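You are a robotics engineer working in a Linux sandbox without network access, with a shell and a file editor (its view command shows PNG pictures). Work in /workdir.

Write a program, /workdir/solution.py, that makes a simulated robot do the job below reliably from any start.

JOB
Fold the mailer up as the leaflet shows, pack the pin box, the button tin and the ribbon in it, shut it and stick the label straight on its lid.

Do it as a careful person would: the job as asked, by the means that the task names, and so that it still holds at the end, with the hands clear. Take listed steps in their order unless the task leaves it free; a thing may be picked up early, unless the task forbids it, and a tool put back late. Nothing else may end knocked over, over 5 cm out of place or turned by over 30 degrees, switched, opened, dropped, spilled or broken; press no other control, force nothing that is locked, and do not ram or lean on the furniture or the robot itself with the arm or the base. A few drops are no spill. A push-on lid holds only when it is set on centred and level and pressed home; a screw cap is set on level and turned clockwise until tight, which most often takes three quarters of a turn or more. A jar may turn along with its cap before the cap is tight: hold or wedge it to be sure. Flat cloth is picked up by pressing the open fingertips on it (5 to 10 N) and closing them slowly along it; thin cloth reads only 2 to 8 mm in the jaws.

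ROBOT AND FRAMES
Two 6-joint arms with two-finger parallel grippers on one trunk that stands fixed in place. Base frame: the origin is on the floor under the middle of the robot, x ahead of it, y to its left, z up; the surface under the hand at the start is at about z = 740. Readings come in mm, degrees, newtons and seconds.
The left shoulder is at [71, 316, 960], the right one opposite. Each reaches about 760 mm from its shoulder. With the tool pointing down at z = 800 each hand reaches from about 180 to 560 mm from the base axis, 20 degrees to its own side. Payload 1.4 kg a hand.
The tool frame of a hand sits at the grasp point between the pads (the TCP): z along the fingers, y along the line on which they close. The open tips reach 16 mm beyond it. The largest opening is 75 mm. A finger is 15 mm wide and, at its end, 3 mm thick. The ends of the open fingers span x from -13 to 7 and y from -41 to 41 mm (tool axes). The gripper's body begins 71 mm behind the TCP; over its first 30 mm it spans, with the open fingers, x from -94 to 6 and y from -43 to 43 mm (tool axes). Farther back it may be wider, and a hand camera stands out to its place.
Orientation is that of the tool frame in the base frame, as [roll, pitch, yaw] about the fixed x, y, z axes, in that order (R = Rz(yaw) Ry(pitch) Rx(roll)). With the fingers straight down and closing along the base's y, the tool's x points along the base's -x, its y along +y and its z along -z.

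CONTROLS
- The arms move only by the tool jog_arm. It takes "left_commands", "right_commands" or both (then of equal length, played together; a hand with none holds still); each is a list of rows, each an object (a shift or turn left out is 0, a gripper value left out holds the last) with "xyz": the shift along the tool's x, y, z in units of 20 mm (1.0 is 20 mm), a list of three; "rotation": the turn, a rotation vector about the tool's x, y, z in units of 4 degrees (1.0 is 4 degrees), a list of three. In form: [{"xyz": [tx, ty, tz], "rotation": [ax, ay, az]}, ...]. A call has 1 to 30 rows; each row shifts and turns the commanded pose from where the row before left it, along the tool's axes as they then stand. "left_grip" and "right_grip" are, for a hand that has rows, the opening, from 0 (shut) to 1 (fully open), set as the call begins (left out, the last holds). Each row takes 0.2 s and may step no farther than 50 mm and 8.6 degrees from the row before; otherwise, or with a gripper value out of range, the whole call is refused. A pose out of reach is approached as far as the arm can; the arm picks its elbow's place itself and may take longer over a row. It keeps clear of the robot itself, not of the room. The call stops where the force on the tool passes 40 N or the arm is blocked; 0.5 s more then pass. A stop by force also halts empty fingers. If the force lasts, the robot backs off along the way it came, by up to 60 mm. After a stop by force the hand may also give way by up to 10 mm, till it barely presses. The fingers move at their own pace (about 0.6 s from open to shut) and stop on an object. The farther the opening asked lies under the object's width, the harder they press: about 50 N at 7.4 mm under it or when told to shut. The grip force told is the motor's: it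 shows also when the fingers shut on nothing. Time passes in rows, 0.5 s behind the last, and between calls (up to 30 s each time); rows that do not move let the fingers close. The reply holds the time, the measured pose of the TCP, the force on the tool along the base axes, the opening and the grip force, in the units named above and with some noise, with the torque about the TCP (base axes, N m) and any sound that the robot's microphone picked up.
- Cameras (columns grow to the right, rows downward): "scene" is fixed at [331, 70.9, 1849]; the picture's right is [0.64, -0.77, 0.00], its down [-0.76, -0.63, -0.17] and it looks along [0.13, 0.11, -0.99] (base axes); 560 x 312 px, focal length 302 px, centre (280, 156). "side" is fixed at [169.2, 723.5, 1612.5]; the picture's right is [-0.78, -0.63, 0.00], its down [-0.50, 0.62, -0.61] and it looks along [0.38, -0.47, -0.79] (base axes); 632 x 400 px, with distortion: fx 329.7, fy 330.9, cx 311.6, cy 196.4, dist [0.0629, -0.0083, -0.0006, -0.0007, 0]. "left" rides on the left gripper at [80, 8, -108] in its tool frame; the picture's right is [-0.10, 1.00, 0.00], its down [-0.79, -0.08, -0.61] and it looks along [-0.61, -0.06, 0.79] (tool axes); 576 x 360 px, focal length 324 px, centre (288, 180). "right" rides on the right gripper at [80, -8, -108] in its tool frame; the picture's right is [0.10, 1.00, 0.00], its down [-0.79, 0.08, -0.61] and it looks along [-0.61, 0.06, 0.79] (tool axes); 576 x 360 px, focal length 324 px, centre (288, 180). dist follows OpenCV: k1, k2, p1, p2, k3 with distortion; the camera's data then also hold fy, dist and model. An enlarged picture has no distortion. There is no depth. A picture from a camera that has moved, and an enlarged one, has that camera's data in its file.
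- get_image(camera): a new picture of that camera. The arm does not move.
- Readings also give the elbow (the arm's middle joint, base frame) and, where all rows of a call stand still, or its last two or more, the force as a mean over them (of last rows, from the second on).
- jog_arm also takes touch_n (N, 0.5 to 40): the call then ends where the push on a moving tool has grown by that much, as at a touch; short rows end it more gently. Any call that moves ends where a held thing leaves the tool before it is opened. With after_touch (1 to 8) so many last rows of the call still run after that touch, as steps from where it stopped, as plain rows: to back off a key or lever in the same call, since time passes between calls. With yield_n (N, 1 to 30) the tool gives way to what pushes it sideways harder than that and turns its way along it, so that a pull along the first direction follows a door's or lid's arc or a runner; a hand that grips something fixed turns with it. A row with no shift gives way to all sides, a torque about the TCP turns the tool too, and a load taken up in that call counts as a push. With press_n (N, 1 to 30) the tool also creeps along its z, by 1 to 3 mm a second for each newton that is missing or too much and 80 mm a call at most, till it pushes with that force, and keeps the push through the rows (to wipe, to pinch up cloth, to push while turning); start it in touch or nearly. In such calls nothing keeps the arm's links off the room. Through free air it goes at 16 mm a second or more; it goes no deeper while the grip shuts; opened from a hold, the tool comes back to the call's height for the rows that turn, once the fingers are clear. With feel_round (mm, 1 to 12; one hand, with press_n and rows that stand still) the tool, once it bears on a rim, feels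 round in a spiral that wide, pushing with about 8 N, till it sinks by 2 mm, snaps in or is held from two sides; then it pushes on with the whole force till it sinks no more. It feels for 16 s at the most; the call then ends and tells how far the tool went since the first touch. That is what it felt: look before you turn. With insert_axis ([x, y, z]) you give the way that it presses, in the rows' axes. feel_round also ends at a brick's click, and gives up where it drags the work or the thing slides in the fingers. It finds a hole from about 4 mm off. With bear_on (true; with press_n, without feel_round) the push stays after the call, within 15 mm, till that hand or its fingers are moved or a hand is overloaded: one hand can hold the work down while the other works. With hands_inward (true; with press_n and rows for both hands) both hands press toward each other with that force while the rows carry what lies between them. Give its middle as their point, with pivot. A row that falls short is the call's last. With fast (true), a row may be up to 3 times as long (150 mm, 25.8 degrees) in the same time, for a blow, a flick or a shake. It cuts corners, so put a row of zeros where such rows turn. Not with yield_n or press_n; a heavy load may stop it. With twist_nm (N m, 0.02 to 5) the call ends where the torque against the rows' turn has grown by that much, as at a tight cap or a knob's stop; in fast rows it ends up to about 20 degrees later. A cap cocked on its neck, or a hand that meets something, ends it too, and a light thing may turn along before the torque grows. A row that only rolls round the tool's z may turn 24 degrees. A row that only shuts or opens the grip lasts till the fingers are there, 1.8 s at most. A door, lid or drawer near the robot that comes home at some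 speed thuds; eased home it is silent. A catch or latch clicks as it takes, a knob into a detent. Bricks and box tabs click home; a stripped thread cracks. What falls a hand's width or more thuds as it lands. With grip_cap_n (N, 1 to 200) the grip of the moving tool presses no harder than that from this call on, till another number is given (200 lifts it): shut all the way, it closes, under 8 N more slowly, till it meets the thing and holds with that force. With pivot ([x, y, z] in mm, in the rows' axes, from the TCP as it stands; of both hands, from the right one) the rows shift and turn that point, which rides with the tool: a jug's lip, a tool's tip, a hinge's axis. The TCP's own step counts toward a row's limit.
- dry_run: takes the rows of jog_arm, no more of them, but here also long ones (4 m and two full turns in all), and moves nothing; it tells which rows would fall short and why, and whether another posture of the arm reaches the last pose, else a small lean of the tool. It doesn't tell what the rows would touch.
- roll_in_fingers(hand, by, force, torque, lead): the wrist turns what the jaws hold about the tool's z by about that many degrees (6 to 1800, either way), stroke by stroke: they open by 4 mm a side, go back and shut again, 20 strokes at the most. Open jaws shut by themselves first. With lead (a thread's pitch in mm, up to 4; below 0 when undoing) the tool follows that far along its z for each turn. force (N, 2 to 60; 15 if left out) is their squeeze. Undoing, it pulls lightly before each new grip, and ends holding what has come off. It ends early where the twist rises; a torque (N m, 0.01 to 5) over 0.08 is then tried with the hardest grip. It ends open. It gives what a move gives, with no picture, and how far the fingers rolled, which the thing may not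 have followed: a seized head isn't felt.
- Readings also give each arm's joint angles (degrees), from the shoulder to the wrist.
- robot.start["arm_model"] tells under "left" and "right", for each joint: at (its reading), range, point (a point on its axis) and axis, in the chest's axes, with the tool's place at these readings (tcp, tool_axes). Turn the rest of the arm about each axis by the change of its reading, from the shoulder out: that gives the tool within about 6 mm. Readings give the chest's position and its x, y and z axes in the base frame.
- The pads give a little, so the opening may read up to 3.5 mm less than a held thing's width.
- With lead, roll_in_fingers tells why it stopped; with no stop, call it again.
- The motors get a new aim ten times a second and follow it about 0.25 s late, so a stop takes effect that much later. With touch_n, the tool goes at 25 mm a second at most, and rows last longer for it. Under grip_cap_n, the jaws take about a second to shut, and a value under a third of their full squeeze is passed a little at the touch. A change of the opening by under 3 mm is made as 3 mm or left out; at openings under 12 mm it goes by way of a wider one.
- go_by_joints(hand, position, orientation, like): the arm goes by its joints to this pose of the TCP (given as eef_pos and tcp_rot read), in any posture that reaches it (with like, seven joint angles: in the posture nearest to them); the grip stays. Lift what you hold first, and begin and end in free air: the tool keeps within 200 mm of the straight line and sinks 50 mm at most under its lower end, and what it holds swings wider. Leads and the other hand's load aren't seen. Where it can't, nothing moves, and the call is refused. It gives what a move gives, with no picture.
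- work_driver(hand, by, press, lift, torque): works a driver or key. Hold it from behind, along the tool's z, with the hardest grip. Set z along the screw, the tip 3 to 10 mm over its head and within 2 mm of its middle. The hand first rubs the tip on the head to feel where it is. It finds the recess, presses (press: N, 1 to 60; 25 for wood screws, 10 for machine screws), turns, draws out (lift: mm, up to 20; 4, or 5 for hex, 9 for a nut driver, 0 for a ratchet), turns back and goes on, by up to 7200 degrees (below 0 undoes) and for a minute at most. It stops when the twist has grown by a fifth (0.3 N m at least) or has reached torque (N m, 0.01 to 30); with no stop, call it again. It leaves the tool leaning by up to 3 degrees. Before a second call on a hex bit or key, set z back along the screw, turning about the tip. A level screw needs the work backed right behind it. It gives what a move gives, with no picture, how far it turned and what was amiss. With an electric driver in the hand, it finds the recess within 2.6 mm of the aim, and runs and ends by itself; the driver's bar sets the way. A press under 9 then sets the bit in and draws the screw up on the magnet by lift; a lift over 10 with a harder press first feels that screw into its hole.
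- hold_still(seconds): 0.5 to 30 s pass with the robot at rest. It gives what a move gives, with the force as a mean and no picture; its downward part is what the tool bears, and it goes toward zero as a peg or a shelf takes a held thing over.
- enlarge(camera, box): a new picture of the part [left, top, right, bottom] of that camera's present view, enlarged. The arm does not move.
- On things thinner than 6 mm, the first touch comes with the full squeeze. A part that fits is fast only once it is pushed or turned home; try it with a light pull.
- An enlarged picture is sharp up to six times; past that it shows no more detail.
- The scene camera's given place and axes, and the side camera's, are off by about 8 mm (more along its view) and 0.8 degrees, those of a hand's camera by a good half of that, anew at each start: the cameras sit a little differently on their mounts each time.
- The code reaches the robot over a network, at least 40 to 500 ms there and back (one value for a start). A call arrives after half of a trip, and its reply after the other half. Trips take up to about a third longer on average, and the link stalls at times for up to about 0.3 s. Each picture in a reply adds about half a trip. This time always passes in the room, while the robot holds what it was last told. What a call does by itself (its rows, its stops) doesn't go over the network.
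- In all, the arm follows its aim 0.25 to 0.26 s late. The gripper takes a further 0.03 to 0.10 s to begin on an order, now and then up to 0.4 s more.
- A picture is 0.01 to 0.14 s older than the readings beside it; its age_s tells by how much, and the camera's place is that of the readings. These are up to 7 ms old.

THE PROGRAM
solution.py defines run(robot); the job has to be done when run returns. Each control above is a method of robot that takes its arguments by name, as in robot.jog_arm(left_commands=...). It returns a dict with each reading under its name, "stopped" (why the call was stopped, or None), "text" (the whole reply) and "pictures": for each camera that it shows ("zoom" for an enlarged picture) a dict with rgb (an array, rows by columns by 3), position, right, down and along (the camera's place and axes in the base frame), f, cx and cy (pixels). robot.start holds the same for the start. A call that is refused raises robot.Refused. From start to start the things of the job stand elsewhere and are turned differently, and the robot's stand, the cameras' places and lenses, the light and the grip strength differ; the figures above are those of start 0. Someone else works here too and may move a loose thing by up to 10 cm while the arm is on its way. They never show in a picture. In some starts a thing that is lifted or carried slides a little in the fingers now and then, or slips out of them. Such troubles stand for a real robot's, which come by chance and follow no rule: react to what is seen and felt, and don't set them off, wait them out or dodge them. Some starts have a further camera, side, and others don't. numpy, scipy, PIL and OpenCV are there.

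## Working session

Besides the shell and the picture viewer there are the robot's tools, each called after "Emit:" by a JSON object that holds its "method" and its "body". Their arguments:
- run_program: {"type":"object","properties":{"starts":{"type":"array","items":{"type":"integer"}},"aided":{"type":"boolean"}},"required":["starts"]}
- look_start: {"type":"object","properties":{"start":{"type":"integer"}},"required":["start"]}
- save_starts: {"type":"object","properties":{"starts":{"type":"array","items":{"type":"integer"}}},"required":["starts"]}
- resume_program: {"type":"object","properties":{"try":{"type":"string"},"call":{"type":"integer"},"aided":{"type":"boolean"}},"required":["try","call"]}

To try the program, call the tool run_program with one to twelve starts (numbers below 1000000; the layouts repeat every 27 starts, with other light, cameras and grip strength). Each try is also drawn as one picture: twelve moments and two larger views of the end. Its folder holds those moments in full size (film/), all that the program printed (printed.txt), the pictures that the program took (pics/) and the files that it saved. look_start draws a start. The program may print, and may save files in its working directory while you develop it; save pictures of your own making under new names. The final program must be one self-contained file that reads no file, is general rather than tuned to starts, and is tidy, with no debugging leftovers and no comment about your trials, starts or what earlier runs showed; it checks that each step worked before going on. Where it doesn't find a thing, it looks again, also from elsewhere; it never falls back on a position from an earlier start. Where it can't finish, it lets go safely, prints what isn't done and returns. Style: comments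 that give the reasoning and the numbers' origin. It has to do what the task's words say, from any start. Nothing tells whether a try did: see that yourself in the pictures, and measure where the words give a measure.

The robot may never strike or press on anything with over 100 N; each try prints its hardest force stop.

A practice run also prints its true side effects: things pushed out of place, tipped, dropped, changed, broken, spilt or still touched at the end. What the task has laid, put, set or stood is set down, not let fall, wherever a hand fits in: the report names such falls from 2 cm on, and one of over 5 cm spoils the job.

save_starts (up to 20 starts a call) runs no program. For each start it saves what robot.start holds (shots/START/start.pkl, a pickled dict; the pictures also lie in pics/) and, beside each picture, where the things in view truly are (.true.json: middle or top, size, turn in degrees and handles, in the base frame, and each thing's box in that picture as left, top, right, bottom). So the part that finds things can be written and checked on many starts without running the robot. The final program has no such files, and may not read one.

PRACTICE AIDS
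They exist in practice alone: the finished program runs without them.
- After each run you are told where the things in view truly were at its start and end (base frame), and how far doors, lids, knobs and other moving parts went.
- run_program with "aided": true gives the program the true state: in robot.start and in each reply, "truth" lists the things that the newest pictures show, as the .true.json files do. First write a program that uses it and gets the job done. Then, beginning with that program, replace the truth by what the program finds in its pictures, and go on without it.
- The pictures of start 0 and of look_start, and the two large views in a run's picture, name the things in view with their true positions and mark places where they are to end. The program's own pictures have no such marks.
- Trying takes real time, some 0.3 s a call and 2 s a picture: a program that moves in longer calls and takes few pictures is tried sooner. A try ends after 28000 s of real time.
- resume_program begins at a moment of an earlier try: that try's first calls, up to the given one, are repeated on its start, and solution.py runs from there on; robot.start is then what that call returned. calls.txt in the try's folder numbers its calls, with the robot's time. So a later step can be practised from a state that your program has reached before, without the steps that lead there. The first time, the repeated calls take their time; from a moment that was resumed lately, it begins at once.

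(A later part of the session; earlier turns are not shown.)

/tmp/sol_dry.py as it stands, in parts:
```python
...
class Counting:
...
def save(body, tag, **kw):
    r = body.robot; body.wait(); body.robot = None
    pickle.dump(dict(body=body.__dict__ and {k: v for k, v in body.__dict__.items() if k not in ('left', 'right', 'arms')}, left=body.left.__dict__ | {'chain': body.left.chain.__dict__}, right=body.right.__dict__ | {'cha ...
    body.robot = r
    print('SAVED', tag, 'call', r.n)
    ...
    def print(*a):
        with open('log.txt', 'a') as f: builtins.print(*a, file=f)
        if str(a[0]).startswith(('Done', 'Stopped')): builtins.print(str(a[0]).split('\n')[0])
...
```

```bash
cd /workdir && awk '$2>1600 && $2<1860 && ($4=="enlarge"||$4=="get_image")' runs/104_start2027/calls.txt | tr '\n' ';'; echo; ls runs/104_start2027/pics | grep png | tail -40 | tr '\n' ' '; cat pv; python3 - <<'E'
import glob
from PIL import Image, ImageDraw
fs=[sorted(glob.glob(d+'/film/11_*'))[0] for d in sorted(glob.glob('runs/104_*'))]
ims=[Image.open(f).convert('RGB') for f in fs]; print(ims[0].size)
w,h=533,300
M=Image.new('RGB',(3*w,4*h))
for i,(f,im) in enumerate(zip(fs,ims)):
    im=im.resize((w,h)); ImageDraw.Draw(im).text((4,4),f.split('/')[1],fill='yellow'); M.paste(im,(i%3*w,i//3*h))
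M.save('ends104.png')
E
```

```text
783 1608.5 s enlarge;784 1609.0 s enlarge;785 1609.5 s enlarge;788 1617.8 s enlarge;792 1631.7 s enlarge;795 1634.9 s enlarge;799 1646.3 s enlarge;800 1646.8 s enlarge;829 1702.6 s enlarge;830 1703.1 s enlarge;831 1703.6 s enlarge;834 1709.6 s enlarge;835 1710.1 s enlarge;858 1758.0 s enlarge;859 1758.5 s enlarge;860 1759.0 s enlarge;863 1768.3 s enlarge;864 1768.8 s enlarge;892 1833.3 s enlarge;893 1833.8 s enlarge;894 1834.2 s enlarge;897 1843.5 s enlarge;898 1844.0 s enlarge;
753_zoom.png 754_zoom.png 755_zoom.png 756_zoom.png 760_zoom.png 767_zoom.png 779_zoom.png 780_zoom.png 800_zoom.png 801_zoom.png 802_zoom.png 803_zoom.png 806_zoom.png 809_zoom.png 817_zoom.png 828_zoom.png 829_zoom.png 843_zoom.png 844_zoom.png 845_zoom.png 849_zoom.png 853_zoom.png 856_zoom.png 860_zoom.png 861_zoom.png 891_zoom.png 892_zoom.png 893_zoom.png 896_zoom.png 897_zoom.png 920_zoom.png 921_zoom.png 922_zoom.png 925_zoom.png 926_zoom.png 955_zoom.png 956_zoom.png 957_zoom.png 960_zoom.png 961_zoom.png #!/usr/bin/env python3
# pv cols scale RUN/call ...   (pictures of those calls -> m1.png; for resumed runs counts from the end)
import sys,glob,os,subprocess
fs=[]
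for a in sys.argv[3:]:
    r,n=a.split('/'); calls=[int(l.split()[0]) for l in open(f'runs/{r}/calls.txt') if l.split()[-1] in ('enlarge','get_image')]
    pics=sorted(glob.glob(f'runs/{r}/pics/*.png'),key=lambda f:int(os.path.basename(f).split('_')[0]))
    fs.append(pics[calls.index(int(n))-len(calls)])
if os.path.exists('m1.png'): os.remove('m1.png')
subprocess.run(['python3','mont.py','m1.png',*sys.argv[1:3],*fs])
(640, 400)
```

View /workdir/ends104.png

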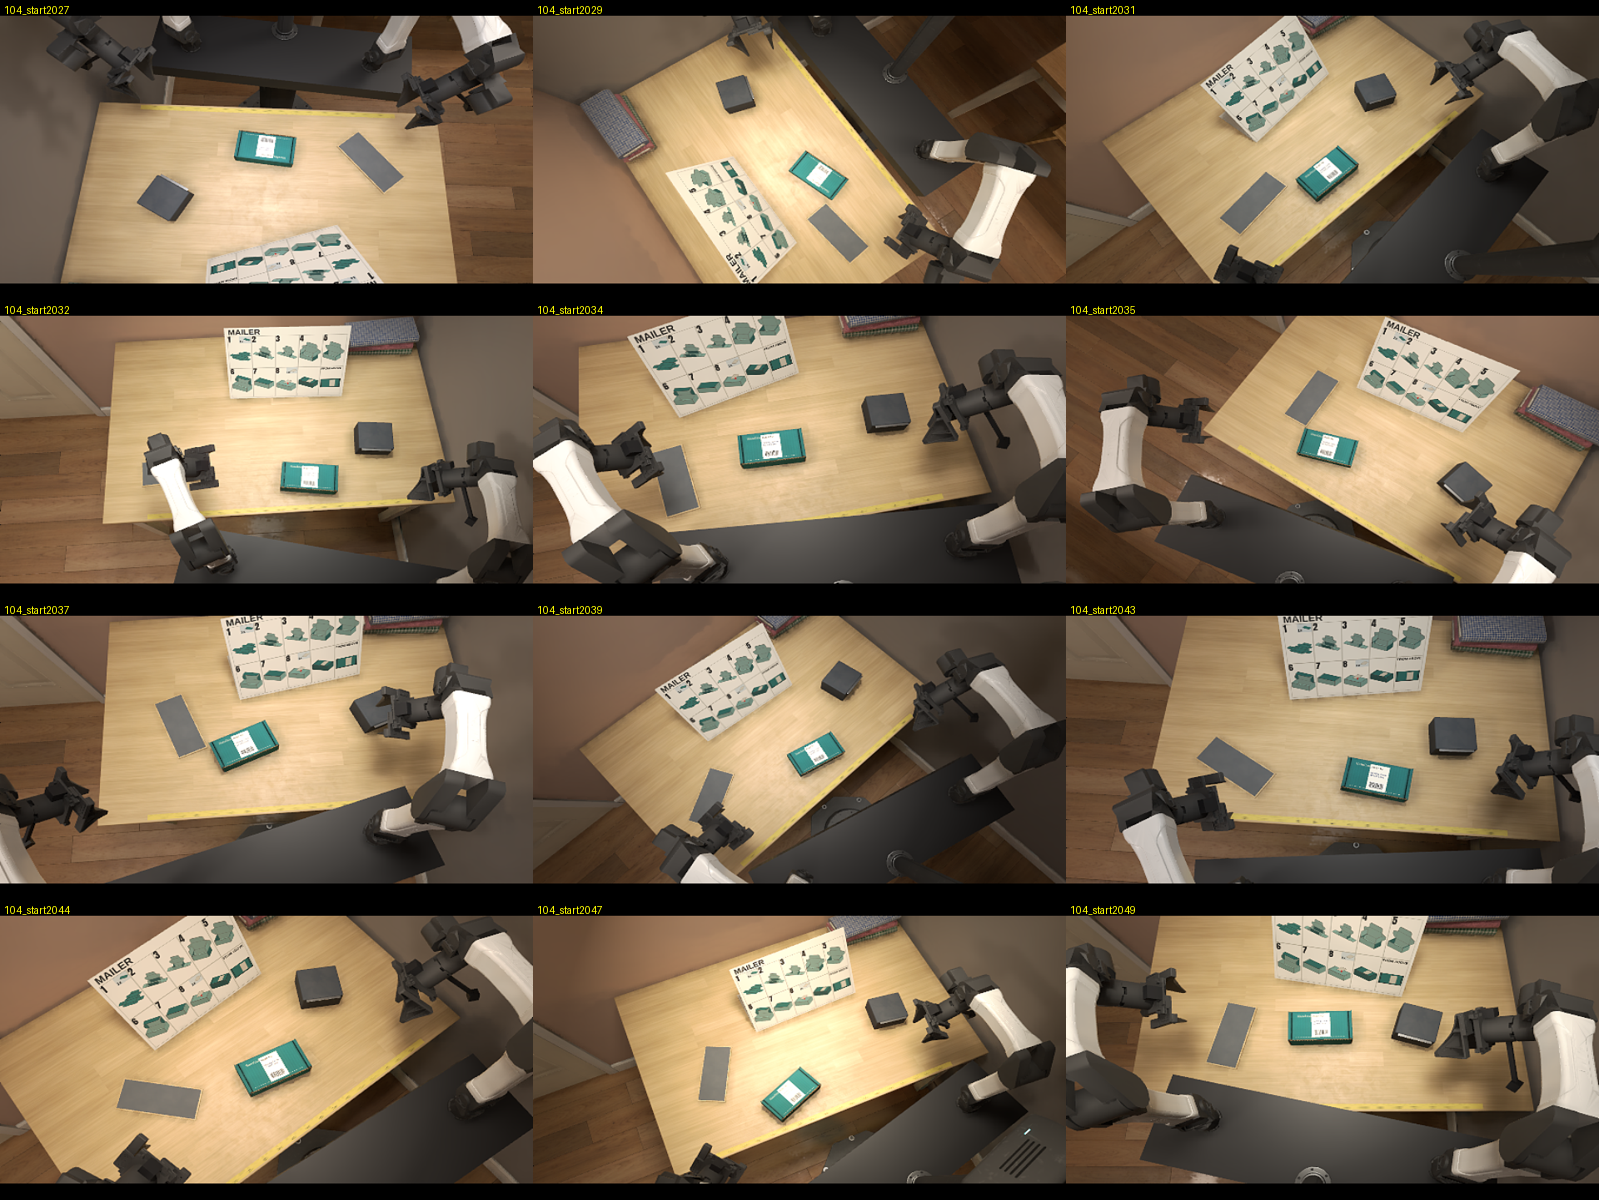

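```bash
cd /workdir && ./pv 2 1 104_start2027/783 104_start2027/795 104_start2027/858 104_start2027/892; cmp solution.py runs/104_start2027/solution.py && echo same; python3 lint.py
```

```text
same
unused def run 2818
undefined set()
```

View /workdir/m1.png

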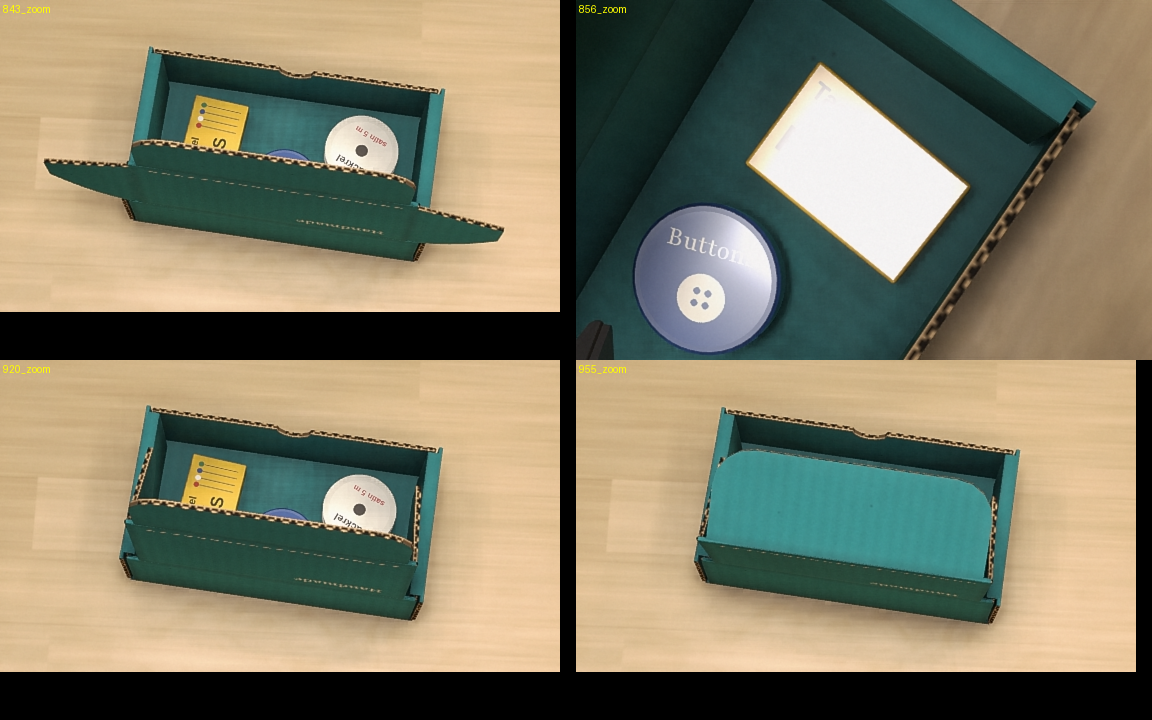

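Emit:
{"method": "run_program", "body": {"starts": [2045,2050,2051,2036,2041,2028,2030,2026,2025,2033,2046,2048]}}

```text
start 2045: the program ran to its end; ended at 2414 s after 1344 calls; force stops 0; side effects: none; picture: runs/105_start2045/film.png
truly, at the start (base frame, mm): mailer middle [258.0, 156.0, 741.0], turned -104.0 degrees; pin box middle [458.0, 446.0, 756.0], turned 62.0 degrees; mailer inside top [262.0, 155.0, 743.0], turned -104.0 degrees; button tin middle [523.0, 403.0, 756.0], turned 44.0 degrees; ribbon middle [394.0, 489.0, 756.0], turned 76.0 degrees; label middle [415.0, -150.0, 815.0], turned -85.0 degrees; mailer right back ear middle [307.0, 29.0, 741.0], turned to 0.0 degrees (shut 90.0, open 0.0); mailer right outer wall middle [228.0, 36.0, 741.0], turned to -0.0 degrees (shut 90.0, open 0.0); mailer right wall top middle [220.0, 3.0, 741.0], turned to -0.0 degrees (shut 90.0, open 0.0); mailer right inner wall middle [212.0, -29.0, 741.0], turned to -0.0 degrees (shut 90.0, open 0.0); mailer left inner wall middle [305.0, 341.0, 741.0], turned to -0.0 degrees (shut 90.0, open 0.0); mailer right lid wing middle [385.0, 17.0, 741.0], turned to 0.0 degrees (shut 90.0, open 0.0); parts board middle [458.0, 446.0, 744.0], turned 56.0 degrees; mailer right front ear middle [155.0, 67.0, 741.0], turned to -0.0 degrees (shut 90.0, open 0.0); mailer left wall top middle [297.0, 309.0, 741.0], turned to -0.0 degrees (shut 90.0, open 0.0); mailer back wall middle [335.0, 137.0, 741.0], turned to -0.0 degrees (shut 90.0, open 0.0)
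truly, at the end (base frame, mm): mailer middle [408.0, 145.0, 741.0], turned -86.0 degrees; pin box middle [407.0, 94.0, 751.0], turned 0.0 degrees; mailer inside top [412.0, 145.0, 743.0], turned -86.0 degrees; button tin middle [427.0, 144.0, 751.0], turned 123.0 degrees; ribbon middle [394.0, 186.0, 751.0], turned 143.0 degrees; label middle [410.0, 144.0, 803.0], turned -86.0 degrees; mailer front wall middle [359.0, 141.0, 772.0], turned to 89.2 degrees (shut 90.0, open 0.0); mailer tuck flap middle [362.0, 142.0, 771.0], turned to 88.1 degrees (shut 90.0, open 0.0); mailer lid middle [408.0, 145.0, 800.0], turned to 91.5 degrees (shut 90.0, open 0.0); mailer right wall top middle [415.0, 55.0, 802.0], turned to 94.0 degrees (shut 90.0, open 0.0); mailer right front ear middle [387.0, 53.0, 771.0], turned to 89.4 degrees (shut 90.0, open 0.0); mailer left wall top middle [401.0, 235.0, 802.0], turned to 93.3 degrees (shut 90.0, open 0.0); mailer left front ear middle [373.0, 233.0, 771.0], turned to 89.4 degrees (shut 90.0, open 0.0); mailer right lid wing middle [415.0, 66.0, 778.0], turned to 96.7 degrees (shut 90.0, open 0.0); mailer right inner wall middle [414.0, 59.0, 772.0], turned to 85.3 degrees (shut 90.0, open 0.0); mailer left lid wing middle [403.0, 227.0, 778.0], turned to 90.4 degrees (shut 90.0, open 0.0)
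truly, parts that move: mailer right back ear turns from 90 (shut) to 0 (open) degrees: 0 at the start, -21.4 to 147.6 on the way, 89.4 at the end; mailer right outer wall turns from 90 (shut) to 0 (open) degrees: -0 at the start, -0.1 to 90.5 on the way, 89.6 at the end; mailer right wall top turns from 90 (shut) to 0 (open) degrees: -0 at the start, -0.1 to 94.9 on the way, 94 at the end; mailer right inner wall turns from 90 (shut) to 0 (open) degrees: -0 at the start, -0.5 to 133.4 on the way, 85.3 at the end; mailer left inner wall turns from 90 (shut) to 0 (open) degrees: -0 at the start, -0 to 134.3 on the way, 86 at the end; mailer right lid wing turns from 90 (shut) to 0 (open) degrees: 0 at the start, -1.5 to 162.6 on the way, 96.7 at the end; mailer right front ear turns from 90 (shut) to 0 (open) degrees: -0 at the start, -0 to 148.8 on the way, 89.4 at the end; mailer left wall top turns from 90 (shut) to 0 (open) degrees: -0 at the start, -0.7 to 95 on the way, 93.3 at the end
A try to lay the label on the lid was broken off: an arm was stopped on its way.
Stopped: the left arm finds no clear way.
Not done: lay the label on the lid, stick the label down straight

start 2050: the program ran to its end; ended at 1541 s after 860 calls; force stops 0; side effects: none; picture: runs/105_start2050/film.png
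truly, at the start (base frame, mm): mailer middle [311.0, -24.0, 741.0], turned -106.0 degrees; pin box middle [561.0, 228.0, 756.0], turned -4.0 degrees; mailer inside top [315.0, -25.0, 743.0], turned -106.0 degrees; button tin middle [548.0, 151.0, 756.0], turned -22.0 degrees; ribbon middle [575.0, 305.0, 756.0], turned 10.0 degrees; label middle [328.0, -337.0, 815.0], turned -68.0 degrees; mailer right outer wall middle [277.0, -143.0, 741.0], turned to -0.0 degrees (shut 90.0, open 0.0); mailer right back ear middle [355.0, -153.0, 741.0], turned to 0.0 degrees (shut 90.0, open 0.0); mailer back wall middle [388.0, -46.0, 741.0], turned to -0.0 degrees (shut 90.0, open 0.0); mailer right wall top middle [267.0, -176.0, 741.0], turned to -0.0 degrees (shut 90.0, open 0.0); mailer right front ear middle [205.0, -109.0, 741.0], turned to -0.0 degrees (shut 90.0, open 0.0); mailer front wall middle [235.0, -2.0, 741.0], turned to 0.0 degrees (shut 90.0, open 0.0); mailer right inner wall middle [258.0, -207.0, 741.0], turned to -0.0 degrees (shut 90.0, open 0.0); mailer right lid wing middle [433.0, -168.0, 741.0], turned to 0.0 degrees (shut 90.0, open 0.0); mailer lid middle [462.0, -68.0, 741.0], turned to -0.0 degrees (shut 90.0, open 0.0); mailer left back ear middle [417.0, 61.0, 741.0], turned to 0.0 degrees (shut 90.0, open 0.0)
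truly, at the end (base frame, mm): mailer middle [381.0, 139.0, 741.0], turned -90.0 degrees; pin box middle [566.0, 228.0, 756.0], turned -4.0 degrees; mailer inside top [385.0, 139.0, 743.0], turned -90.0 degrees; button tin middle [553.0, 151.0, 756.0], turned -22.0 degrees; ribbon middle [579.0, 305.0, 756.0], turned 10.0 degrees; label middle [328.0, -337.0, 815.0], turned -68.0 degrees; mailer left lid wing middle [452.0, 243.0, 848.0], turned to 0.1 degrees (shut 90.0, open 0.0); label feeder middle [368.0, -321.0, 777.0], turned -68.0 degrees; mailer left inner wall middle [382.0, 328.0, 752.0], turned to 20.4 degrees (shut 90.0, open 0.0); mailer left front ear middle [343.0, 230.0, 776.0], turned to 87.9 degrees (shut 90.0, open 0.0); mailer left wall top middle [382.0, 297.0, 742.0], turned to 0.7 degrees (shut 90.0, open 0.0); mailer left back ear middle [433.0, 250.0, 771.0], turned to 9.8 degrees (shut 90.0, open 0.0); mailer left outer wall middle [382.0, 264.0, 742.0], turned to 0.0 degrees (shut 90.0, open 0.0); mailer tuck flap middle [467.0, 139.0, 920.0], turned to 0.1 degrees (shut 90.0, open 0.0); mailer lid middle [452.0, 139.0, 848.0], turned to -0.2 degrees (shut 90.0, open 0.0); mailer front wall middle [322.0, 140.0, 770.0], turned to 70.3 degrees (shut 90.0, open 0.0)
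truly, parts that move: mailer right outer wall turns from 90 (shut) to 0 (open) degrees: -0 at the start, -0.1 to 2.6 on the way, 0.3 at the end; mailer right back ear turns from 90 (shut) to 0 (open) degrees: 0 at the start, -20 to 153 on the way, 90.5 at the end; mailer back wall turns from 90 (shut) to 0 (open) degrees: -0 at the start, -0 to 150.2 on the way, 78.6 at the end; mailer right wall top turns from 90 (shut) to 0 (open) degrees: -0 at the start, -0 to 1.3 on the way, 0.4 at the end; mailer right front ear turns from 90 (shut) to 0 (open) degrees: -0 at the start, -3.5 to 152 on the way, 89.3 at the end; mailer front wall turns from 90 (shut) to 0 (open) degrees: 0 at the start, -0.1 to 121.3 on the way, 70.3 at the end; mailer right inner wall turns from 90 (shut) to 0 (open) degrees: -0 at the start, -0.1 to 51 on the way, 21 at the end; mailer right lid wing turns from 90 (shut) to 0 (open) degrees: 0 at the start, 0 to 0 on the way, 0 at the end
Stopped: could not fold in the left back ear (it did not stay).
Not done: fold in the left back ear, raise the left side, raise the right side, roll the right inner wall over, roll the left inner wall over, pack the pin box, pack the button tin, pack the ribbon, fold the right lid wing, fold the left lid wing, fold the tuck flap, shut the lid, lay the label on the lid, stick the label down straight

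start 2051: the program ran to its end; ended at 2375 s after 1268 calls; force stops 0; side effects: none; picture: runs/105_start2051/film.png
truly, at the start (base frame, mm): mailer middle [271.0, -105.0, 741.0], turned -96.0 degrees; pin box middle [510.0, 151.0, 756.0], turned 166.0 degrees; mailer inside top [275.0, -106.0, 743.0], turned -96.0 degrees; button tin middle [537.0, 224.0, 756.0], turned 148.0 degrees; ribbon middle [483.0, 78.0, 756.0], turned 180.0 degrees; label middle [378.0, -409.0, 815.0], turned -104.0 degrees; mailer right outer wall middle [258.0, -229.0, 741.0], turned to -0.0 degrees (shut 90.0, open 0.0); mailer right back ear middle [337.0, -224.0, 741.0], turned to 0.0 degrees (shut 90.0, open 0.0); mailer back wall middle [350.0, -113.0, 741.0], turned to -0.0 degrees (shut 90.0, open 0.0); mailer right wall top middle [255.0, -262.0, 741.0], turned to -0.0 degrees (shut 90.0, open 0.0); mailer right front ear middle [182.0, -208.0, 741.0], turned to -0.0 degrees (shut 90.0, open 0.0); mailer front wall middle [192.0, -97.0, 741.0], turned to 0.0 degrees (shut 90.0, open 0.0); mailer right inner wall middle [251.0, -295.0, 741.0], turned to -0.0 degrees (shut 90.0, open 0.0); mailer right lid wing middle [417.0, -225.0, 741.0], turned to 0.0 degrees (shut 90.0, open 0.0); mailer lid middle [427.0, -121.0, 741.0], turned to -0.0 degrees (shut 90.0, open 0.0); mailer left back ear middle [360.0, -3.0, 741.0], turned to 0.0 degrees (shut 90.0, open 0.0)
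truly, at the end (base frame, mm): mailer middle [378.0, -97.0, 741.0], turned -87.0 degrees; pin box middle [373.0, -145.0, 751.0], turned 179.0 degrees; mailer inside top [382.0, -97.0, 743.0], turned -87.0 degrees; button tin middle [394.0, -94.0, 751.0], turned -119.0 degrees; ribbon middle [368.0, -51.0, 751.0], turned -58.0 degrees; label middle [380.0, -101.0, 802.0], turned -87.0 degrees; label feeder middle [420.0, -420.0, 777.0], turned -104.0 degrees; mailer right wall top middle [383.0, -187.0, 802.0], turned to 93.8 degrees (shut 90.0, open 0.0); mailer right front ear middle [355.0, -189.0, 771.0], turned to 89.4 degrees (shut 90.0, open 0.0); mailer right outer wall middle [383.0, -191.0, 772.0], turned to 89.6 degrees (shut 90.0, open 0.0); mailer right inner wall middle [383.0, -184.0, 772.0], turned to 85.5 degrees (shut 90.0, open 0.0); mailer right lid wing middle [384.0, -177.0, 778.0], turned to 94.4 degrees (shut 90.0, open 0.0); mailer right back ear middle [410.0, -186.0, 770.0], turned to 89.4 degrees (shut 90.0, open 0.0); mailer lid middle [378.0, -97.0, 800.0], turned to 91.5 degrees (shut 90.0, open 0.0); mailer front wall middle [329.0, -100.0, 772.0], turned to 89.2 degrees (shut 90.0, open 0.0); mailer tuck flap middle [332.0, -100.0, 771.0], turned to 88.1 degrees (shut 90.0, open 0.0)
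truly, parts that move: mailer right outer wall turns from 90 (shut) to 0 (open) degrees: -0 at the start, -0.1 to 90.5 on the way, 89.6 at the end; mailer right back ear turns from 90 (shut) to 0 (open) degrees: 0 at the start, -45.9 to 144.3 on the way, 89.4 at the end; mailer back wall turns from 90 (shut) to 0 (open) degrees: -0 at the start, -0.1 to 149.5 on the way, 91.3 at the end; mailer right wall top turns from 90 (shut) to 0 (open) degrees: -0 at the start, -0.1 to 94.8 on the way, 93.8 at the end; mailer right front ear turns from 90 (shut) to 0 (open) degrees: -0 at the start, -19.5 to 151.6 on the way, 89.4 at the end; mailer front wall turns from 90 (shut) to 0 (open) degrees: 0 at the start, 0 to 124.5 on the way, 89.2 at the end; mailer right inner wall turns from 90 (shut) to 0 (open) degrees: -0 at the start, -0 to 134.9 on the way, 85.5 at the end; mailer right lid wing turns from 90 (shut) to 0 (open) degrees: 0 at the start, 0 to 158.6 on the way, 94.4 at the end
A try to roll the right inner wall over was broken off: the hands have no room for it.
Done: the mailer is folded, packed, shut and labelled.

start 2036: the program ran to its end; ended at 1997 s after 1023 calls; force stops 0; side effects: none; picture: runs/105_start2036/film.png
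truly, at the start (base frame, mm): mailer middle [420.0, 94.0, 741.0], turned -68.0 degrees; pin box middle [541.0, 493.0, 756.0], turned -27.0 degrees; mailer inside top [423.0, 95.0, 743.0], turned -68.0 degrees; button tin middle [499.0, 427.0, 756.0], turned -45.0 degrees; ribbon middle [583.0, 558.0, 756.0], turned -13.0 degrees; label middle [607.0, -64.0, 815.0], turned -55.0 degrees; mailer left inner wall middle [349.0, 271.0, 741.0], turned to -0.0 degrees (shut 90.0, open 0.0); mailer left wall top middle [361.0, 241.0, 741.0], turned to -0.0 degrees (shut 90.0, open 0.0); mailer left outer wall middle [374.0, 209.0, 741.0], turned to -0.0 degrees (shut 90.0, open 0.0); mailer left front ear middle [306.0, 169.0, 741.0], turned to -0.0 degrees (shut 90.0, open 0.0); mailer left back ear middle [451.0, 226.0, 741.0], turned to 0.0 degrees (shut 90.0, open 0.0); mailer left lid wing middle [527.0, 249.0, 741.0], turned to 0.0 degrees (shut 90.0, open 0.0); parts board middle [541.0, 493.0, 744.0], turned -33.0 degrees; mailer front wall middle [346.0, 65.0, 741.0], turned to 0.0 degrees (shut 90.0, open 0.0); mailer right inner wall middle [490.0, -83.0, 741.0], turned to -0.0 degrees (shut 90.0, open 0.0); mailer right front ear middle [388.0, -38.0, 741.0], turned to -0.0 degrees (shut 90.0, open 0.0)
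truly, at the end (base frame, mm): mailer middle [437.0, 52.0, 741.0], turned -93.0 degrees; pin box middle [427.0, 3.0, 751.0], turned -8.0 degrees; mailer inside top [441.0, 51.0, 743.0], turned -93.0 degrees; button tin middle [455.0, 46.0, 751.0], turned 29.0 degrees; ribbon middle [429.0, 95.0, 751.0], turned 6.0 degrees; label middle [437.0, 50.0, 802.0], turned -94.0 degrees; mailer right wall top middle [433.0, -38.0, 802.0], turned to 93.6 degrees (shut 90.0, open 0.0); mailer right front ear middle [405.0, -37.0, 771.0], turned to 89.4 degrees (shut 90.0, open 0.0); mailer right outer wall middle [433.0, -42.0, 772.0], turned to 89.6 degrees (shut 90.0, open 0.0); mailer right lid wing middle [435.0, -29.0, 778.0], turned to 93.5 degrees (shut 90.0, open 0.0); mailer right inner wall middle [433.0, -35.0, 772.0], turned to 85.7 degrees (shut 90.0, open 0.0); mailer right back ear middle [460.0, -40.0, 770.0], turned to 89.4 degrees (shut 90.0, open 0.0); mailer left wall top middle [442.0, 142.0, 802.0], turned to 93.5 degrees (shut 90.0, open 0.0); parts board middle [541.0, 493.0, 744.0], turned -33.0 degrees; mailer left front ear middle [414.0, 143.0, 771.0], turned to 89.4 degrees (shut 90.0, open 0.0); mailer left outer wall middle [442.0, 145.0, 772.0], turned to 89.6 degrees (shut 90.0, open 0.0)
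truly, parts that move: mailer left inner wall turns from 90 (shut) to 0 (open) degrees: -0 at the start, -0 to 133.6 on the way, 85.8 at the end; mailer left wall top turns from 90 (shut) to 0 (open) degrees: -0 at the start, -0.7 to 95.2 on the way, 93.5 at the end; mailer left outer wall turns from 90 (shut) to 0 (open) degrees: -0 at the start, -0 to 90.4 on the way, 89.6 at the end; mailer left front ear turns from 90 (shut) to 0 (open) degrees: -0 at the start, -1.2 to 148 on the way, 89.4 at the end; mailer left back ear turns from 90 (shut) to 0 (open) degrees: 0 at the start, -45.7 to 143.8 on the way, 89.4 at the end; mailer left lid wing turns from 90 (shut) to 0 (open) degrees: 0 at the start, -0.3 to 159.9 on the way, 95.3 at the end; mailer front wall turns from 90 (shut) to 0 (open) degrees: 0 at the start, -0.6 to 141.3 on the way, 89.2 at the end; mailer right inner wall turns from 90 (shut) to 0 (open) degrees: -0 at the start, -0.1 to 132.8 on the way, 85.7 at the end
Done: the mailer is folded, packed, shut and labelled.

start 2041: the program ran to its end; ended at 2113 s after 1117 calls; force stops 1, the hardest at 40 N; side effects: none; picture: runs/105_start2041/film.png
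truly, at the start (base frame, mm): mailer middle [300.0, 124.0, 741.0], turned -87.0 degrees; pin box middle [498.0, 427.0, 756.0], turned 108.0 degrees; mailer inside top [304.0, 124.0, 743.0], turned -87.0 degrees; button tin middle [574.0, 443.0, 756.0], turned 90.0 degrees; ribbon middle [422.0, 410.0, 756.0], turned 122.0 degrees; label middle [448.0, -204.0, 815.0], turned -91.0 degrees; mailer right outer wall middle [307.0, 0.0, 741.0], turned to -0.0 degrees (shut 90.0, open 0.0); mailer right front ear middle [228.0, 9.0, 741.0], turned to -0.0 degrees (shut 90.0, open 0.0); mailer right wall top middle [309.0, -33.0, 741.0], turned to -0.0 degrees (shut 90.0, open 0.0); mailer right inner wall middle [310.0, -66.0, 741.0], turned to -0.0 degrees (shut 90.0, open 0.0); mailer right back ear middle [384.0, 17.0, 741.0], turned to 0.0 degrees (shut 90.0, open 0.0); mailer front wall middle [221.0, 120.0, 741.0], turned to 0.0 degrees (shut 90.0, open 0.0); mailer back wall middle [380.0, 128.0, 741.0], turned to -0.0 degrees (shut 90.0, open 0.0); mailer right lid wing middle [463.0, 28.0, 741.0], turned to 0.0 degrees (shut 90.0, open 0.0); mailer lid middle [458.0, 132.0, 741.0], turned to -0.0 degrees (shut 90.0, open 0.0); mailer left front ear middle [217.0, 231.0, 741.0], turned to -0.0 degrees (shut 90.0, open 0.0)
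truly, at the end (base frame, mm): mailer middle [416.0, 153.0, 741.0], turned -86.0 degrees; pin box middle [414.0, 104.0, 751.0], turned 0.0 degrees; mailer inside top [420.0, 154.0, 743.0], turned -86.0 degrees; button tin middle [433.0, 154.0, 751.0], turned 139.0 degrees; ribbon middle [401.0, 197.0, 751.0], turned -157.0 degrees; label middle [415.0, 152.0, 802.0], turned -85.0 degrees; mailer left wall top middle [409.0, 243.0, 802.0], turned to 94.3 degrees (shut 90.0, open 0.0); mailer front wall middle [367.0, 150.0, 772.0], turned to 89.2 degrees (shut 90.0, open 0.0); mailer tuck flap middle [370.0, 150.0, 771.0], turned to 88.1 degrees (shut 90.0, open 0.0); mailer lid middle [416.0, 153.0, 800.0], turned to 91.5 degrees (shut 90.0, open 0.0); mailer left lid wing middle [412.0, 233.0, 778.0], turned to 95.2 degrees (shut 90.0, open 0.0); mailer left outer wall middle [409.0, 247.0, 772.0], turned to 89.6 degrees (shut 90.0, open 0.0); mailer left inner wall middle [410.0, 240.0, 772.0], turned to 85.1 degrees (shut 90.0, open 0.0); mailer left back ear middle [436.0, 245.0, 770.0], turned to 89.4 degrees (shut 90.0, open 0.0); mailer left front ear middle [381.0, 241.0, 771.0], turned to 89.4 degrees (shut 90.0, open 0.0); mailer right wall top middle [423.0, 63.0, 802.0], turned to 93.7 degrees (shut 90.0, open 0.0)
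truly, parts that move: mailer right outer wall turns from 90 (shut) to 0 (open) degrees: -0 at the start, -1.9 to 90.5 on the way, 89.6 at the end; mailer right front ear turns from 90 (shut) to 0 (open) degrees: -0 at the start, -0 to 145.2 on the way, 89.4 at the end; mailer right wall top turns from 90 (shut) to 0 (open) degrees: -0 at the start, -0.7 to 95 on the way, 93.7 at the end; mailer right inner wall turns from 90 (shut) to 0 (open) degrees: -0 at the start, -0 to 131.5 on the way, 85.6 at the end; mailer right back ear turns from 90 (shut) to 0 (open) degrees: 0 at the start, -51.6 to 143.8 on the way, 89.4 at the end; mailer front wall turns from 90 (shut) to 0 (open) degrees: 0 at the start, 0 to 111.5 on the way, 89.2 at the end; mailer back wall turns from 90 (shut) to 0 (open) degrees: -0 at the start, -0 to 151.8 on the way, 91.2 at the end; mailer right lid wing turns from 90 (shut) to 0 (open) degrees: 0 at the start, 0 to 159 on the way, 94.2 at the end
A try to lay the label on the lid was broken off: an arm was stopped on its way.
Stopped: the left arm finds no clear way.
Not done: lay the label on the lid, stick the label down straight

start 2028: the program ran to its end; ended at 2044 s after 1137 calls; force stops 0; side effects: none; picture: runs/105_start2028/film.png
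truly, at the start (base frame, mm): mailer middle [325.0, 150.0, 741.0], turned -77.0 degrees; pin box middle [336.0, 497.0, 756.0], turned 18.0 degrees; mailer inside top [329.0, 150.0, 743.0], turned -77.0 degrees; button tin middle [352.0, 421.0, 756.0], turned 0.0 degrees; ribbon middle [320.0, 574.0, 756.0], turned 32.0 degrees; label middle [489.0, -176.0, 815.0], turned -44.0 degrees; mailer right front ear middle [274.0, 24.0, 741.0], turned to -0.0 degrees (shut 90.0, open 0.0); mailer front wall middle [248.0, 132.0, 741.0], turned to 0.0 degrees (shut 90.0, open 0.0); mailer right outer wall middle [353.0, 29.0, 741.0], turned to -0.0 degrees (shut 90.0, open 0.0); mailer right wall top middle [360.0, -4.0, 741.0], turned to -0.0 degrees (shut 90.0, open 0.0); mailer right inner wall middle [368.0, -36.0, 741.0], turned to -0.0 degrees (shut 90.0, open 0.0); mailer right back ear middle [426.0, 59.0, 741.0], turned to 0.0 degrees (shut 90.0, open 0.0); mailer back wall middle [403.0, 167.0, 741.0], turned to -0.0 degrees (shut 90.0, open 0.0); mailer left inner wall middle [282.0, 335.0, 741.0], turned to -0.0 degrees (shut 90.0, open 0.0); mailer left wall top middle [290.0, 303.0, 741.0], turned to -0.0 degrees (shut 90.0, open 0.0); mailer left front ear middle [224.0, 240.0, 741.0], turned to -0.0 degrees (shut 90.0, open 0.0)
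truly, at the end (base frame, mm): mailer middle [395.0, 39.0, 741.0], turned -100.0 degrees; pin box middle [382.0, -7.0, 751.0], turned -15.0 degrees; mailer inside top [399.0, 39.0, 743.0], turned -100.0 degrees; button tin middle [413.0, 39.0, 751.0], turned 49.0 degrees; ribbon middle [390.0, 87.0, 751.0], turned 84.0 degrees; label middle [396.0, 38.0, 802.0], turned -100.0 degrees; mailer right wall top middle [380.0, -50.0, 802.0], turned to 93.8 degrees (shut 90.0, open 0.0); mailer right outer wall middle [379.0, -53.0, 772.0], turned to 89.6 degrees (shut 90.0, open 0.0); mailer right lid wing middle [383.0, -40.0, 778.0], turned to 94.3 degrees (shut 90.0, open 0.0); mailer right inner wall middle [380.0, -46.0, 772.0], turned to 85.5 degrees (shut 90.0, open 0.0); mailer right front ear middle [352.0, -45.0, 771.0], turned to 89.4 degrees (shut 90.0, open 0.0); mailer right back ear middle [406.0, -54.0, 770.0], turned to 89.4 degrees (shut 90.0, open 0.0); label feeder middle [519.0, -145.0, 777.0], turned -44.0 degrees; parts board middle [336.0, 497.0, 744.0], turned 12.0 degrees; mailer lid middle [395.0, 39.0, 800.0], turned to 91.5 degrees (shut 90.0, open 0.0); mailer left wall top middle [410.0, 128.0, 802.0], turned to 93.4 degrees (shut 90.0, open 0.0)
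truly, parts that move: mailer right front ear turns from 90 (shut) to 0 (open) degrees: -0 at the start, -38.9 to 144.2 on the way, 89.4 at the end; mailer front wall turns from 90 (shut) to 0 (open) degrees: 0 at the start, 0 to 134 on the way, 89.2 at the end; mailer right outer wall turns from 90 (shut) to 0 (open) degrees: -0 at the start, -0.1 to 90.4 on the way, 89.6 at the end; mailer right wall top turns from 90 (shut) to 0 (open) degrees: -0 at the start, -0.5 to 95.2 on the way, 93.8 at the end; mailer right inner wall turns from 90 (shut) to 0 (open) degrees: -0 at the start, -0 to 133.5 on the way, 85.5 at the end; mailer right back ear turns from 90 (shut) to 0 (open) degrees: 0 at the start, -18.1 to 142.5 on the way, 89.4 at the end; mailer back wall turns from 90 (shut) to 0 (open) degrees: -0 at the start, -0 to 149.2 on the way, 91.3 at the end; mailer left inner wall turns from 90 (shut) to 0 (open) degrees: -0 at the start, -0.1 to 135.4 on the way, 85.9 at the end
Done: the mailer is folded, packed, shut and labelled.

start 2030: the program ran to its end; ended at 2323 s after 1262 calls; force stops 0; side effects: none; picture: runs/105_start2030/film.png
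truly, at the start (base frame, mm): mailer middle [362.0, 95.0, 741.0], turned -105.0 degrees; pin box middle [592.0, 403.0, 756.0], turned 53.0 degrees; mailer inside top [366.0, 94.0, 743.0], turned -105.0 degrees; button tin middle [649.0, 350.0, 756.0], turned 35.0 degrees; ribbon middle [535.0, 456.0, 756.0], turned 67.0 degrees; label middle [527.0, -161.0, 815.0], turned -96.0 degrees; mailer right front ear middle [257.0, 8.0, 741.0], turned to -0.0 degrees (shut 90.0, open 0.0); mailer right outer wall middle [329.0, -25.0, 741.0], turned to -0.0 degrees (shut 90.0, open 0.0); mailer right wall top middle [320.0, -57.0, 741.0], turned to -0.0 degrees (shut 90.0, open 0.0); mailer right inner wall middle [311.0, -89.0, 741.0], turned to -0.0 degrees (shut 90.0, open 0.0); mailer front wall middle [286.0, 116.0, 741.0], turned to -0.0 degrees (shut 90.0, open 0.0); mailer right back ear middle [408.0, -33.0, 741.0], turned to 0.0 degrees (shut 90.0, open 0.0); mailer left front ear middle [317.0, 223.0, 741.0], turned to -0.0 degrees (shut 90.0, open 0.0); mailer back wall middle [439.0, 74.0, 741.0], turned to -0.0 degrees (shut 90.0, open 0.0); mailer left wall top middle [404.0, 247.0, 741.0], turned to -0.0 degrees (shut 90.0, open 0.0); mailer left outer wall middle [395.0, 214.0, 741.0], turned to -0.0 degrees (shut 90.0, open 0.0)
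truly, at the end (base frame, mm): mailer middle [393.0, 60.0, 741.0], turned -95.0 degrees; pin box middle [383.0, 12.0, 751.0], turned -9.0 degrees; mailer inside top [397.0, 59.0, 743.0], turned -95.0 degrees; button tin middle [415.0, 59.0, 751.0], turned 44.0 degrees; ribbon middle [391.0, 105.0, 751.0], turned 125.0 degrees; label middle [394.0, 58.0, 802.0], turned -94.0 degrees; mailer right wall top middle [386.0, -30.0, 802.0], turned to 93.4 degrees (shut 90.0, open 0.0); mailer right outer wall middle [386.0, -34.0, 772.0], turned to 89.6 degrees (shut 90.0, open 0.0); mailer right front ear middle [358.0, -28.0, 771.0], turned to 89.4 degrees (shut 90.0, open 0.0); mailer right lid wing middle [389.0, -21.0, 778.0], turned to 93.3 degrees (shut 90.0, open 0.0); mailer right inner wall middle [387.0, -26.0, 772.0], turned to 85.9 degrees (shut 90.0, open 0.0); mailer right back ear middle [413.0, -32.0, 770.0], turned to 89.4 degrees (shut 90.0, open 0.0); mailer left wall top middle [401.0, 150.0, 802.0], turned to 93.4 degrees (shut 90.0, open 0.0); label feeder middle [569.0, -165.0, 777.0], turned -97.0 degrees; mailer left front ear middle [373.0, 152.0, 771.0], turned to 89.4 degrees (shut 90.0, open 0.0); mailer left outer wall middle [401.0, 153.0, 772.0], turned to 89.6 degrees (shut 90.0, open 0.0)
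truly, parts that move: mailer right front ear turns from 90 (shut) to 0 (open) degrees: -0 at the start, -35.1 to 146 on the way, 89.4 at the end; mailer right outer wall turns from 90 (shut) to 0 (open) degrees: -0 at the start, -0.1 to 90.4 on the way, 89.6 at the end; mailer right wall top turns from 90 (shut) to 0 (open) degrees: -0 at the start, -0 to 94.6 on the way, 93.4 at the end; mailer right inner wall turns from 90 (shut) to 0 (open) degrees: -0 at the start, -0 to 135.6 on the way, 85.9 at the end; mailer front wall turns from 90 (shut) to 0 (open) degrees: -0 at the start, -0.5 to 130.1 on the way, 89.2 at the end; mailer right back ear turns from 90 (shut) to 0 (open) degrees: 0 at the start, -23.2 to 146.5 on the way, 89.4 at the end; mailer left front ear turns from 90 (shut) to 0 (open) degrees: -0 at the start, -0 to 150.7 on the way, 89.4 at the end; mailer back wall turns from 90 (shut) to 0 (open) degrees: -0 at the start, -0 to 151.5 on the way, 91.3 at the end
Done: the mailer is folded, packed, shut and labelled.

start 2026: the program ran to its end; ended at 2583 s after 1196 calls; force stops 0; side effects: none; picture: runs/105_start2026/film.png
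truly, at the start (base frame, mm): mailer middle [318.0, -39.0, 741.0], turned -77.0 degrees; pin box middle [526.0, 271.0, 756.0], turned 11.0 degrees; mailer inside top [322.0, -38.0, 743.0], turned -77.0 degrees; button tin middle [533.0, 193.0, 756.0], turned -7.0 degrees; ribbon middle [519.0, 348.0, 756.0], turned 25.0 degrees; label middle [453.0, -290.0, 815.0], turned -70.0 degrees; mailer right outer wall middle [347.0, -159.0, 741.0], turned to -0.0 degrees (shut 90.0, open 0.0); mailer right front ear middle [268.0, -165.0, 741.0], turned to -0.0 degrees (shut 90.0, open 0.0); mailer right wall top middle [355.0, -192.0, 741.0], turned to -0.0 degrees (shut 90.0, open 0.0); mailer front wall middle [241.0, -57.0, 741.0], turned to 0.0 degrees (shut 90.0, open 0.0); mailer right back ear middle [420.0, -129.0, 741.0], turned to 0.0 degrees (shut 90.0, open 0.0); mailer right inner wall middle [362.0, -224.0, 741.0], turned to -0.0 degrees (shut 90.0, open 0.0); mailer back wall middle [396.0, -20.0, 741.0], turned to -0.0 degrees (shut 90.0, open 0.0); mailer right lid wing middle [495.0, -104.0, 741.0], turned to 0.0 degrees (shut 90.0, open 0.0); mailer lid middle [472.0, -2.0, 741.0], turned to -0.0 degrees (shut 90.0, open 0.0); mailer left front ear middle [217.0, 52.0, 741.0], turned to -0.0 degrees (shut 90.0, open 0.0)
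truly, at the end (base frame, mm): mailer middle [449.0, 98.0, 741.0], turned -85.0 degrees; pin box middle [449.0, 47.0, 751.0], turned 1.0 degrees; mailer inside top [453.0, 99.0, 743.0], turned -85.0 degrees; button tin middle [466.0, 98.0, 751.0], turned 86.0 degrees; ribbon middle [435.0, 141.0, 751.0], turned 123.0 degrees; label middle [449.0, 97.0, 802.0], turned -84.0 degrees; label feeder middle [493.0, -275.0, 777.0], turned -70.0 degrees; mailer left wall top middle [441.0, 188.0, 802.0], turned to 93.2 degrees (shut 90.0, open 0.0); mailer left front ear middle [413.0, 186.0, 771.0], turned to 89.4 degrees (shut 90.0, open 0.0); mailer left outer wall middle [441.0, 191.0, 772.0], turned to 89.6 degrees (shut 90.0, open 0.0); mailer left inner wall middle [441.0, 184.0, 772.0], turned to 86.1 degrees (shut 90.0, open 0.0); mailer left lid wing middle [443.0, 178.0, 778.0], turned to 95.7 degrees (shut 90.0, open 0.0); mailer left back ear middle [468.0, 190.0, 770.0], turned to 89.4 degrees (shut 90.0, open 0.0); parts board middle [557.0, 272.0, 744.0], turned 7.0 degrees; mailer lid middle [449.0, 98.0, 800.0], turned to 91.5 degrees (shut 90.0, open 0.0); mailer front wall middle [400.0, 94.0, 772.0], turned to 89.2 degrees (shut 90.0, open 0.0)
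truly, parts that move: mailer right outer wall turns from 90 (shut) to 0 (open) degrees: -0 at the start, -0 to 90.5 on the way, 89.6 at the end; mailer right front ear turns from 90 (shut) to 0 (open) degrees: -0 at the start, -23.9 to 146.2 on the way, 89.4 at the end; mailer right wall top turns from 90 (shut) to 0 (open) degrees: -0 at the start, -0.5 to 94.9 on the way, 93.7 at the end; mailer front wall turns from 90 (shut) to 0 (open) degrees: 0 at the start, 0 to 130.6 on the way, 89.2 at the end; mailer right back ear turns from 90 (shut) to 0 (open) degrees: 0 at the start, -49.2 to 151.1 on the way, 89.4 at the end; mailer right inner wall turns from 90 (shut) to 0 (open) degrees: -0 at the start, -0.4 to 132.9 on the way, 85.6 at the end; mailer back wall turns from 90 (shut) to 0 (open) degrees: -0 at the start, -0 to 150.7 on the way, 91.3 at the end; mailer right lid wing turns from 90 (shut) to 0 (open) degrees: 0 at the start, -0.2 to 160.1 on the way, 95.4 at the end
Done: the mailer is folded, packed, shut and labelled.

start 2025: the program ran to its end; ended at 2004 s after 1168 calls; force stops 0; side effects: none; picture: runs/105_start2025/film.png
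truly, at the start (base frame, mm): mailer middle [471.0, 128.0, 741.0], turned -121.0 degrees; pin box middle [587.0, 434.0, 756.0], turned -75.0 degrees; mailer inside top [474.0, 126.0, 743.0], turned -121.0 degrees; button tin middle [510.0, 422.0, 756.0], turned -93.0 degrees; ribbon middle [664.0, 447.0, 756.0], turned -61.0 degrees; label middle [552.0, -229.0, 815.0], turned -67.0 degrees; mailer right front ear middle [346.0, 74.0, 741.0], turned to -0.0 degrees (shut 90.0, open 0.0); mailer right inner wall middle [372.0, -35.0, 741.0], turned to -0.0 degrees (shut 90.0, open 0.0); mailer right wall top middle [389.0, -7.0, 741.0], turned to -0.0 degrees (shut 90.0, open 0.0); mailer right outer wall middle [407.0, 22.0, 741.0], turned to -0.0 degrees (shut 90.0, open 0.0); mailer left front ear middle [461.0, 264.0, 741.0], turned to -0.0 degrees (shut 90.0, open 0.0); mailer front wall middle [403.0, 169.0, 741.0], turned to 0.0 degrees (shut 90.0, open 0.0); mailer right back ear middle [480.0, -7.0, 741.0], turned to 0.0 degrees (shut 90.0, open 0.0); mailer left outer wall middle [535.0, 235.0, 741.0], turned to -0.0 degrees (shut 90.0, open 0.0); mailer left wall top middle [552.0, 264.0, 741.0], turned to -0.0 degrees (shut 90.0, open 0.0); mailer left inner wall middle [569.0, 292.0, 741.0], turned to -0.0 degrees (shut 90.0, open 0.0)
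truly, at the end (base frame, mm): mailer middle [412.0, 86.0, 741.0], turned -85.0 degrees; pin box middle [413.0, 35.0, 751.0], turned -1.0 degrees; mailer inside top [416.0, 86.0, 743.0], turned -85.0 degrees; button tin middle [429.0, 89.0, 751.0], turned -14.0 degrees; ribbon middle [399.0, 133.0, 751.0], turned -69.0 degrees; label middle [410.0, 85.0, 802.0], turned -84.0 degrees; mailer left wall top middle [404.0, 175.0, 802.0], turned to 93.9 degrees (shut 90.0, open 0.0); mailer right wall top middle [420.0, -4.0, 802.0], turned to 93.7 degrees (shut 90.0, open 0.0); mailer left outer wall middle [404.0, 179.0, 772.0], turned to 89.6 degrees (shut 90.0, open 0.0); mailer left front ear middle [376.0, 173.0, 771.0], turned to 89.4 degrees (shut 90.0, open 0.0); mailer right front ear middle [392.0, -7.0, 771.0], turned to 89.4 degrees (shut 90.0, open 0.0); mailer left inner wall middle [404.0, 172.0, 772.0], turned to 85.4 degrees (shut 90.0, open 0.0); mailer left lid wing middle [407.0, 165.0, 778.0], turned to 96.1 degrees (shut 90.0, open 0.0); mailer right outer wall middle [421.0, -8.0, 772.0], turned to 89.6 degrees (shut 90.0, open 0.0); mailer left back ear middle [431.0, 178.0, 770.0], turned to 89.4 degrees (shut 90.0, open 0.0); label feeder middle [591.0, -213.0, 777.0], turned -67.0 degrees
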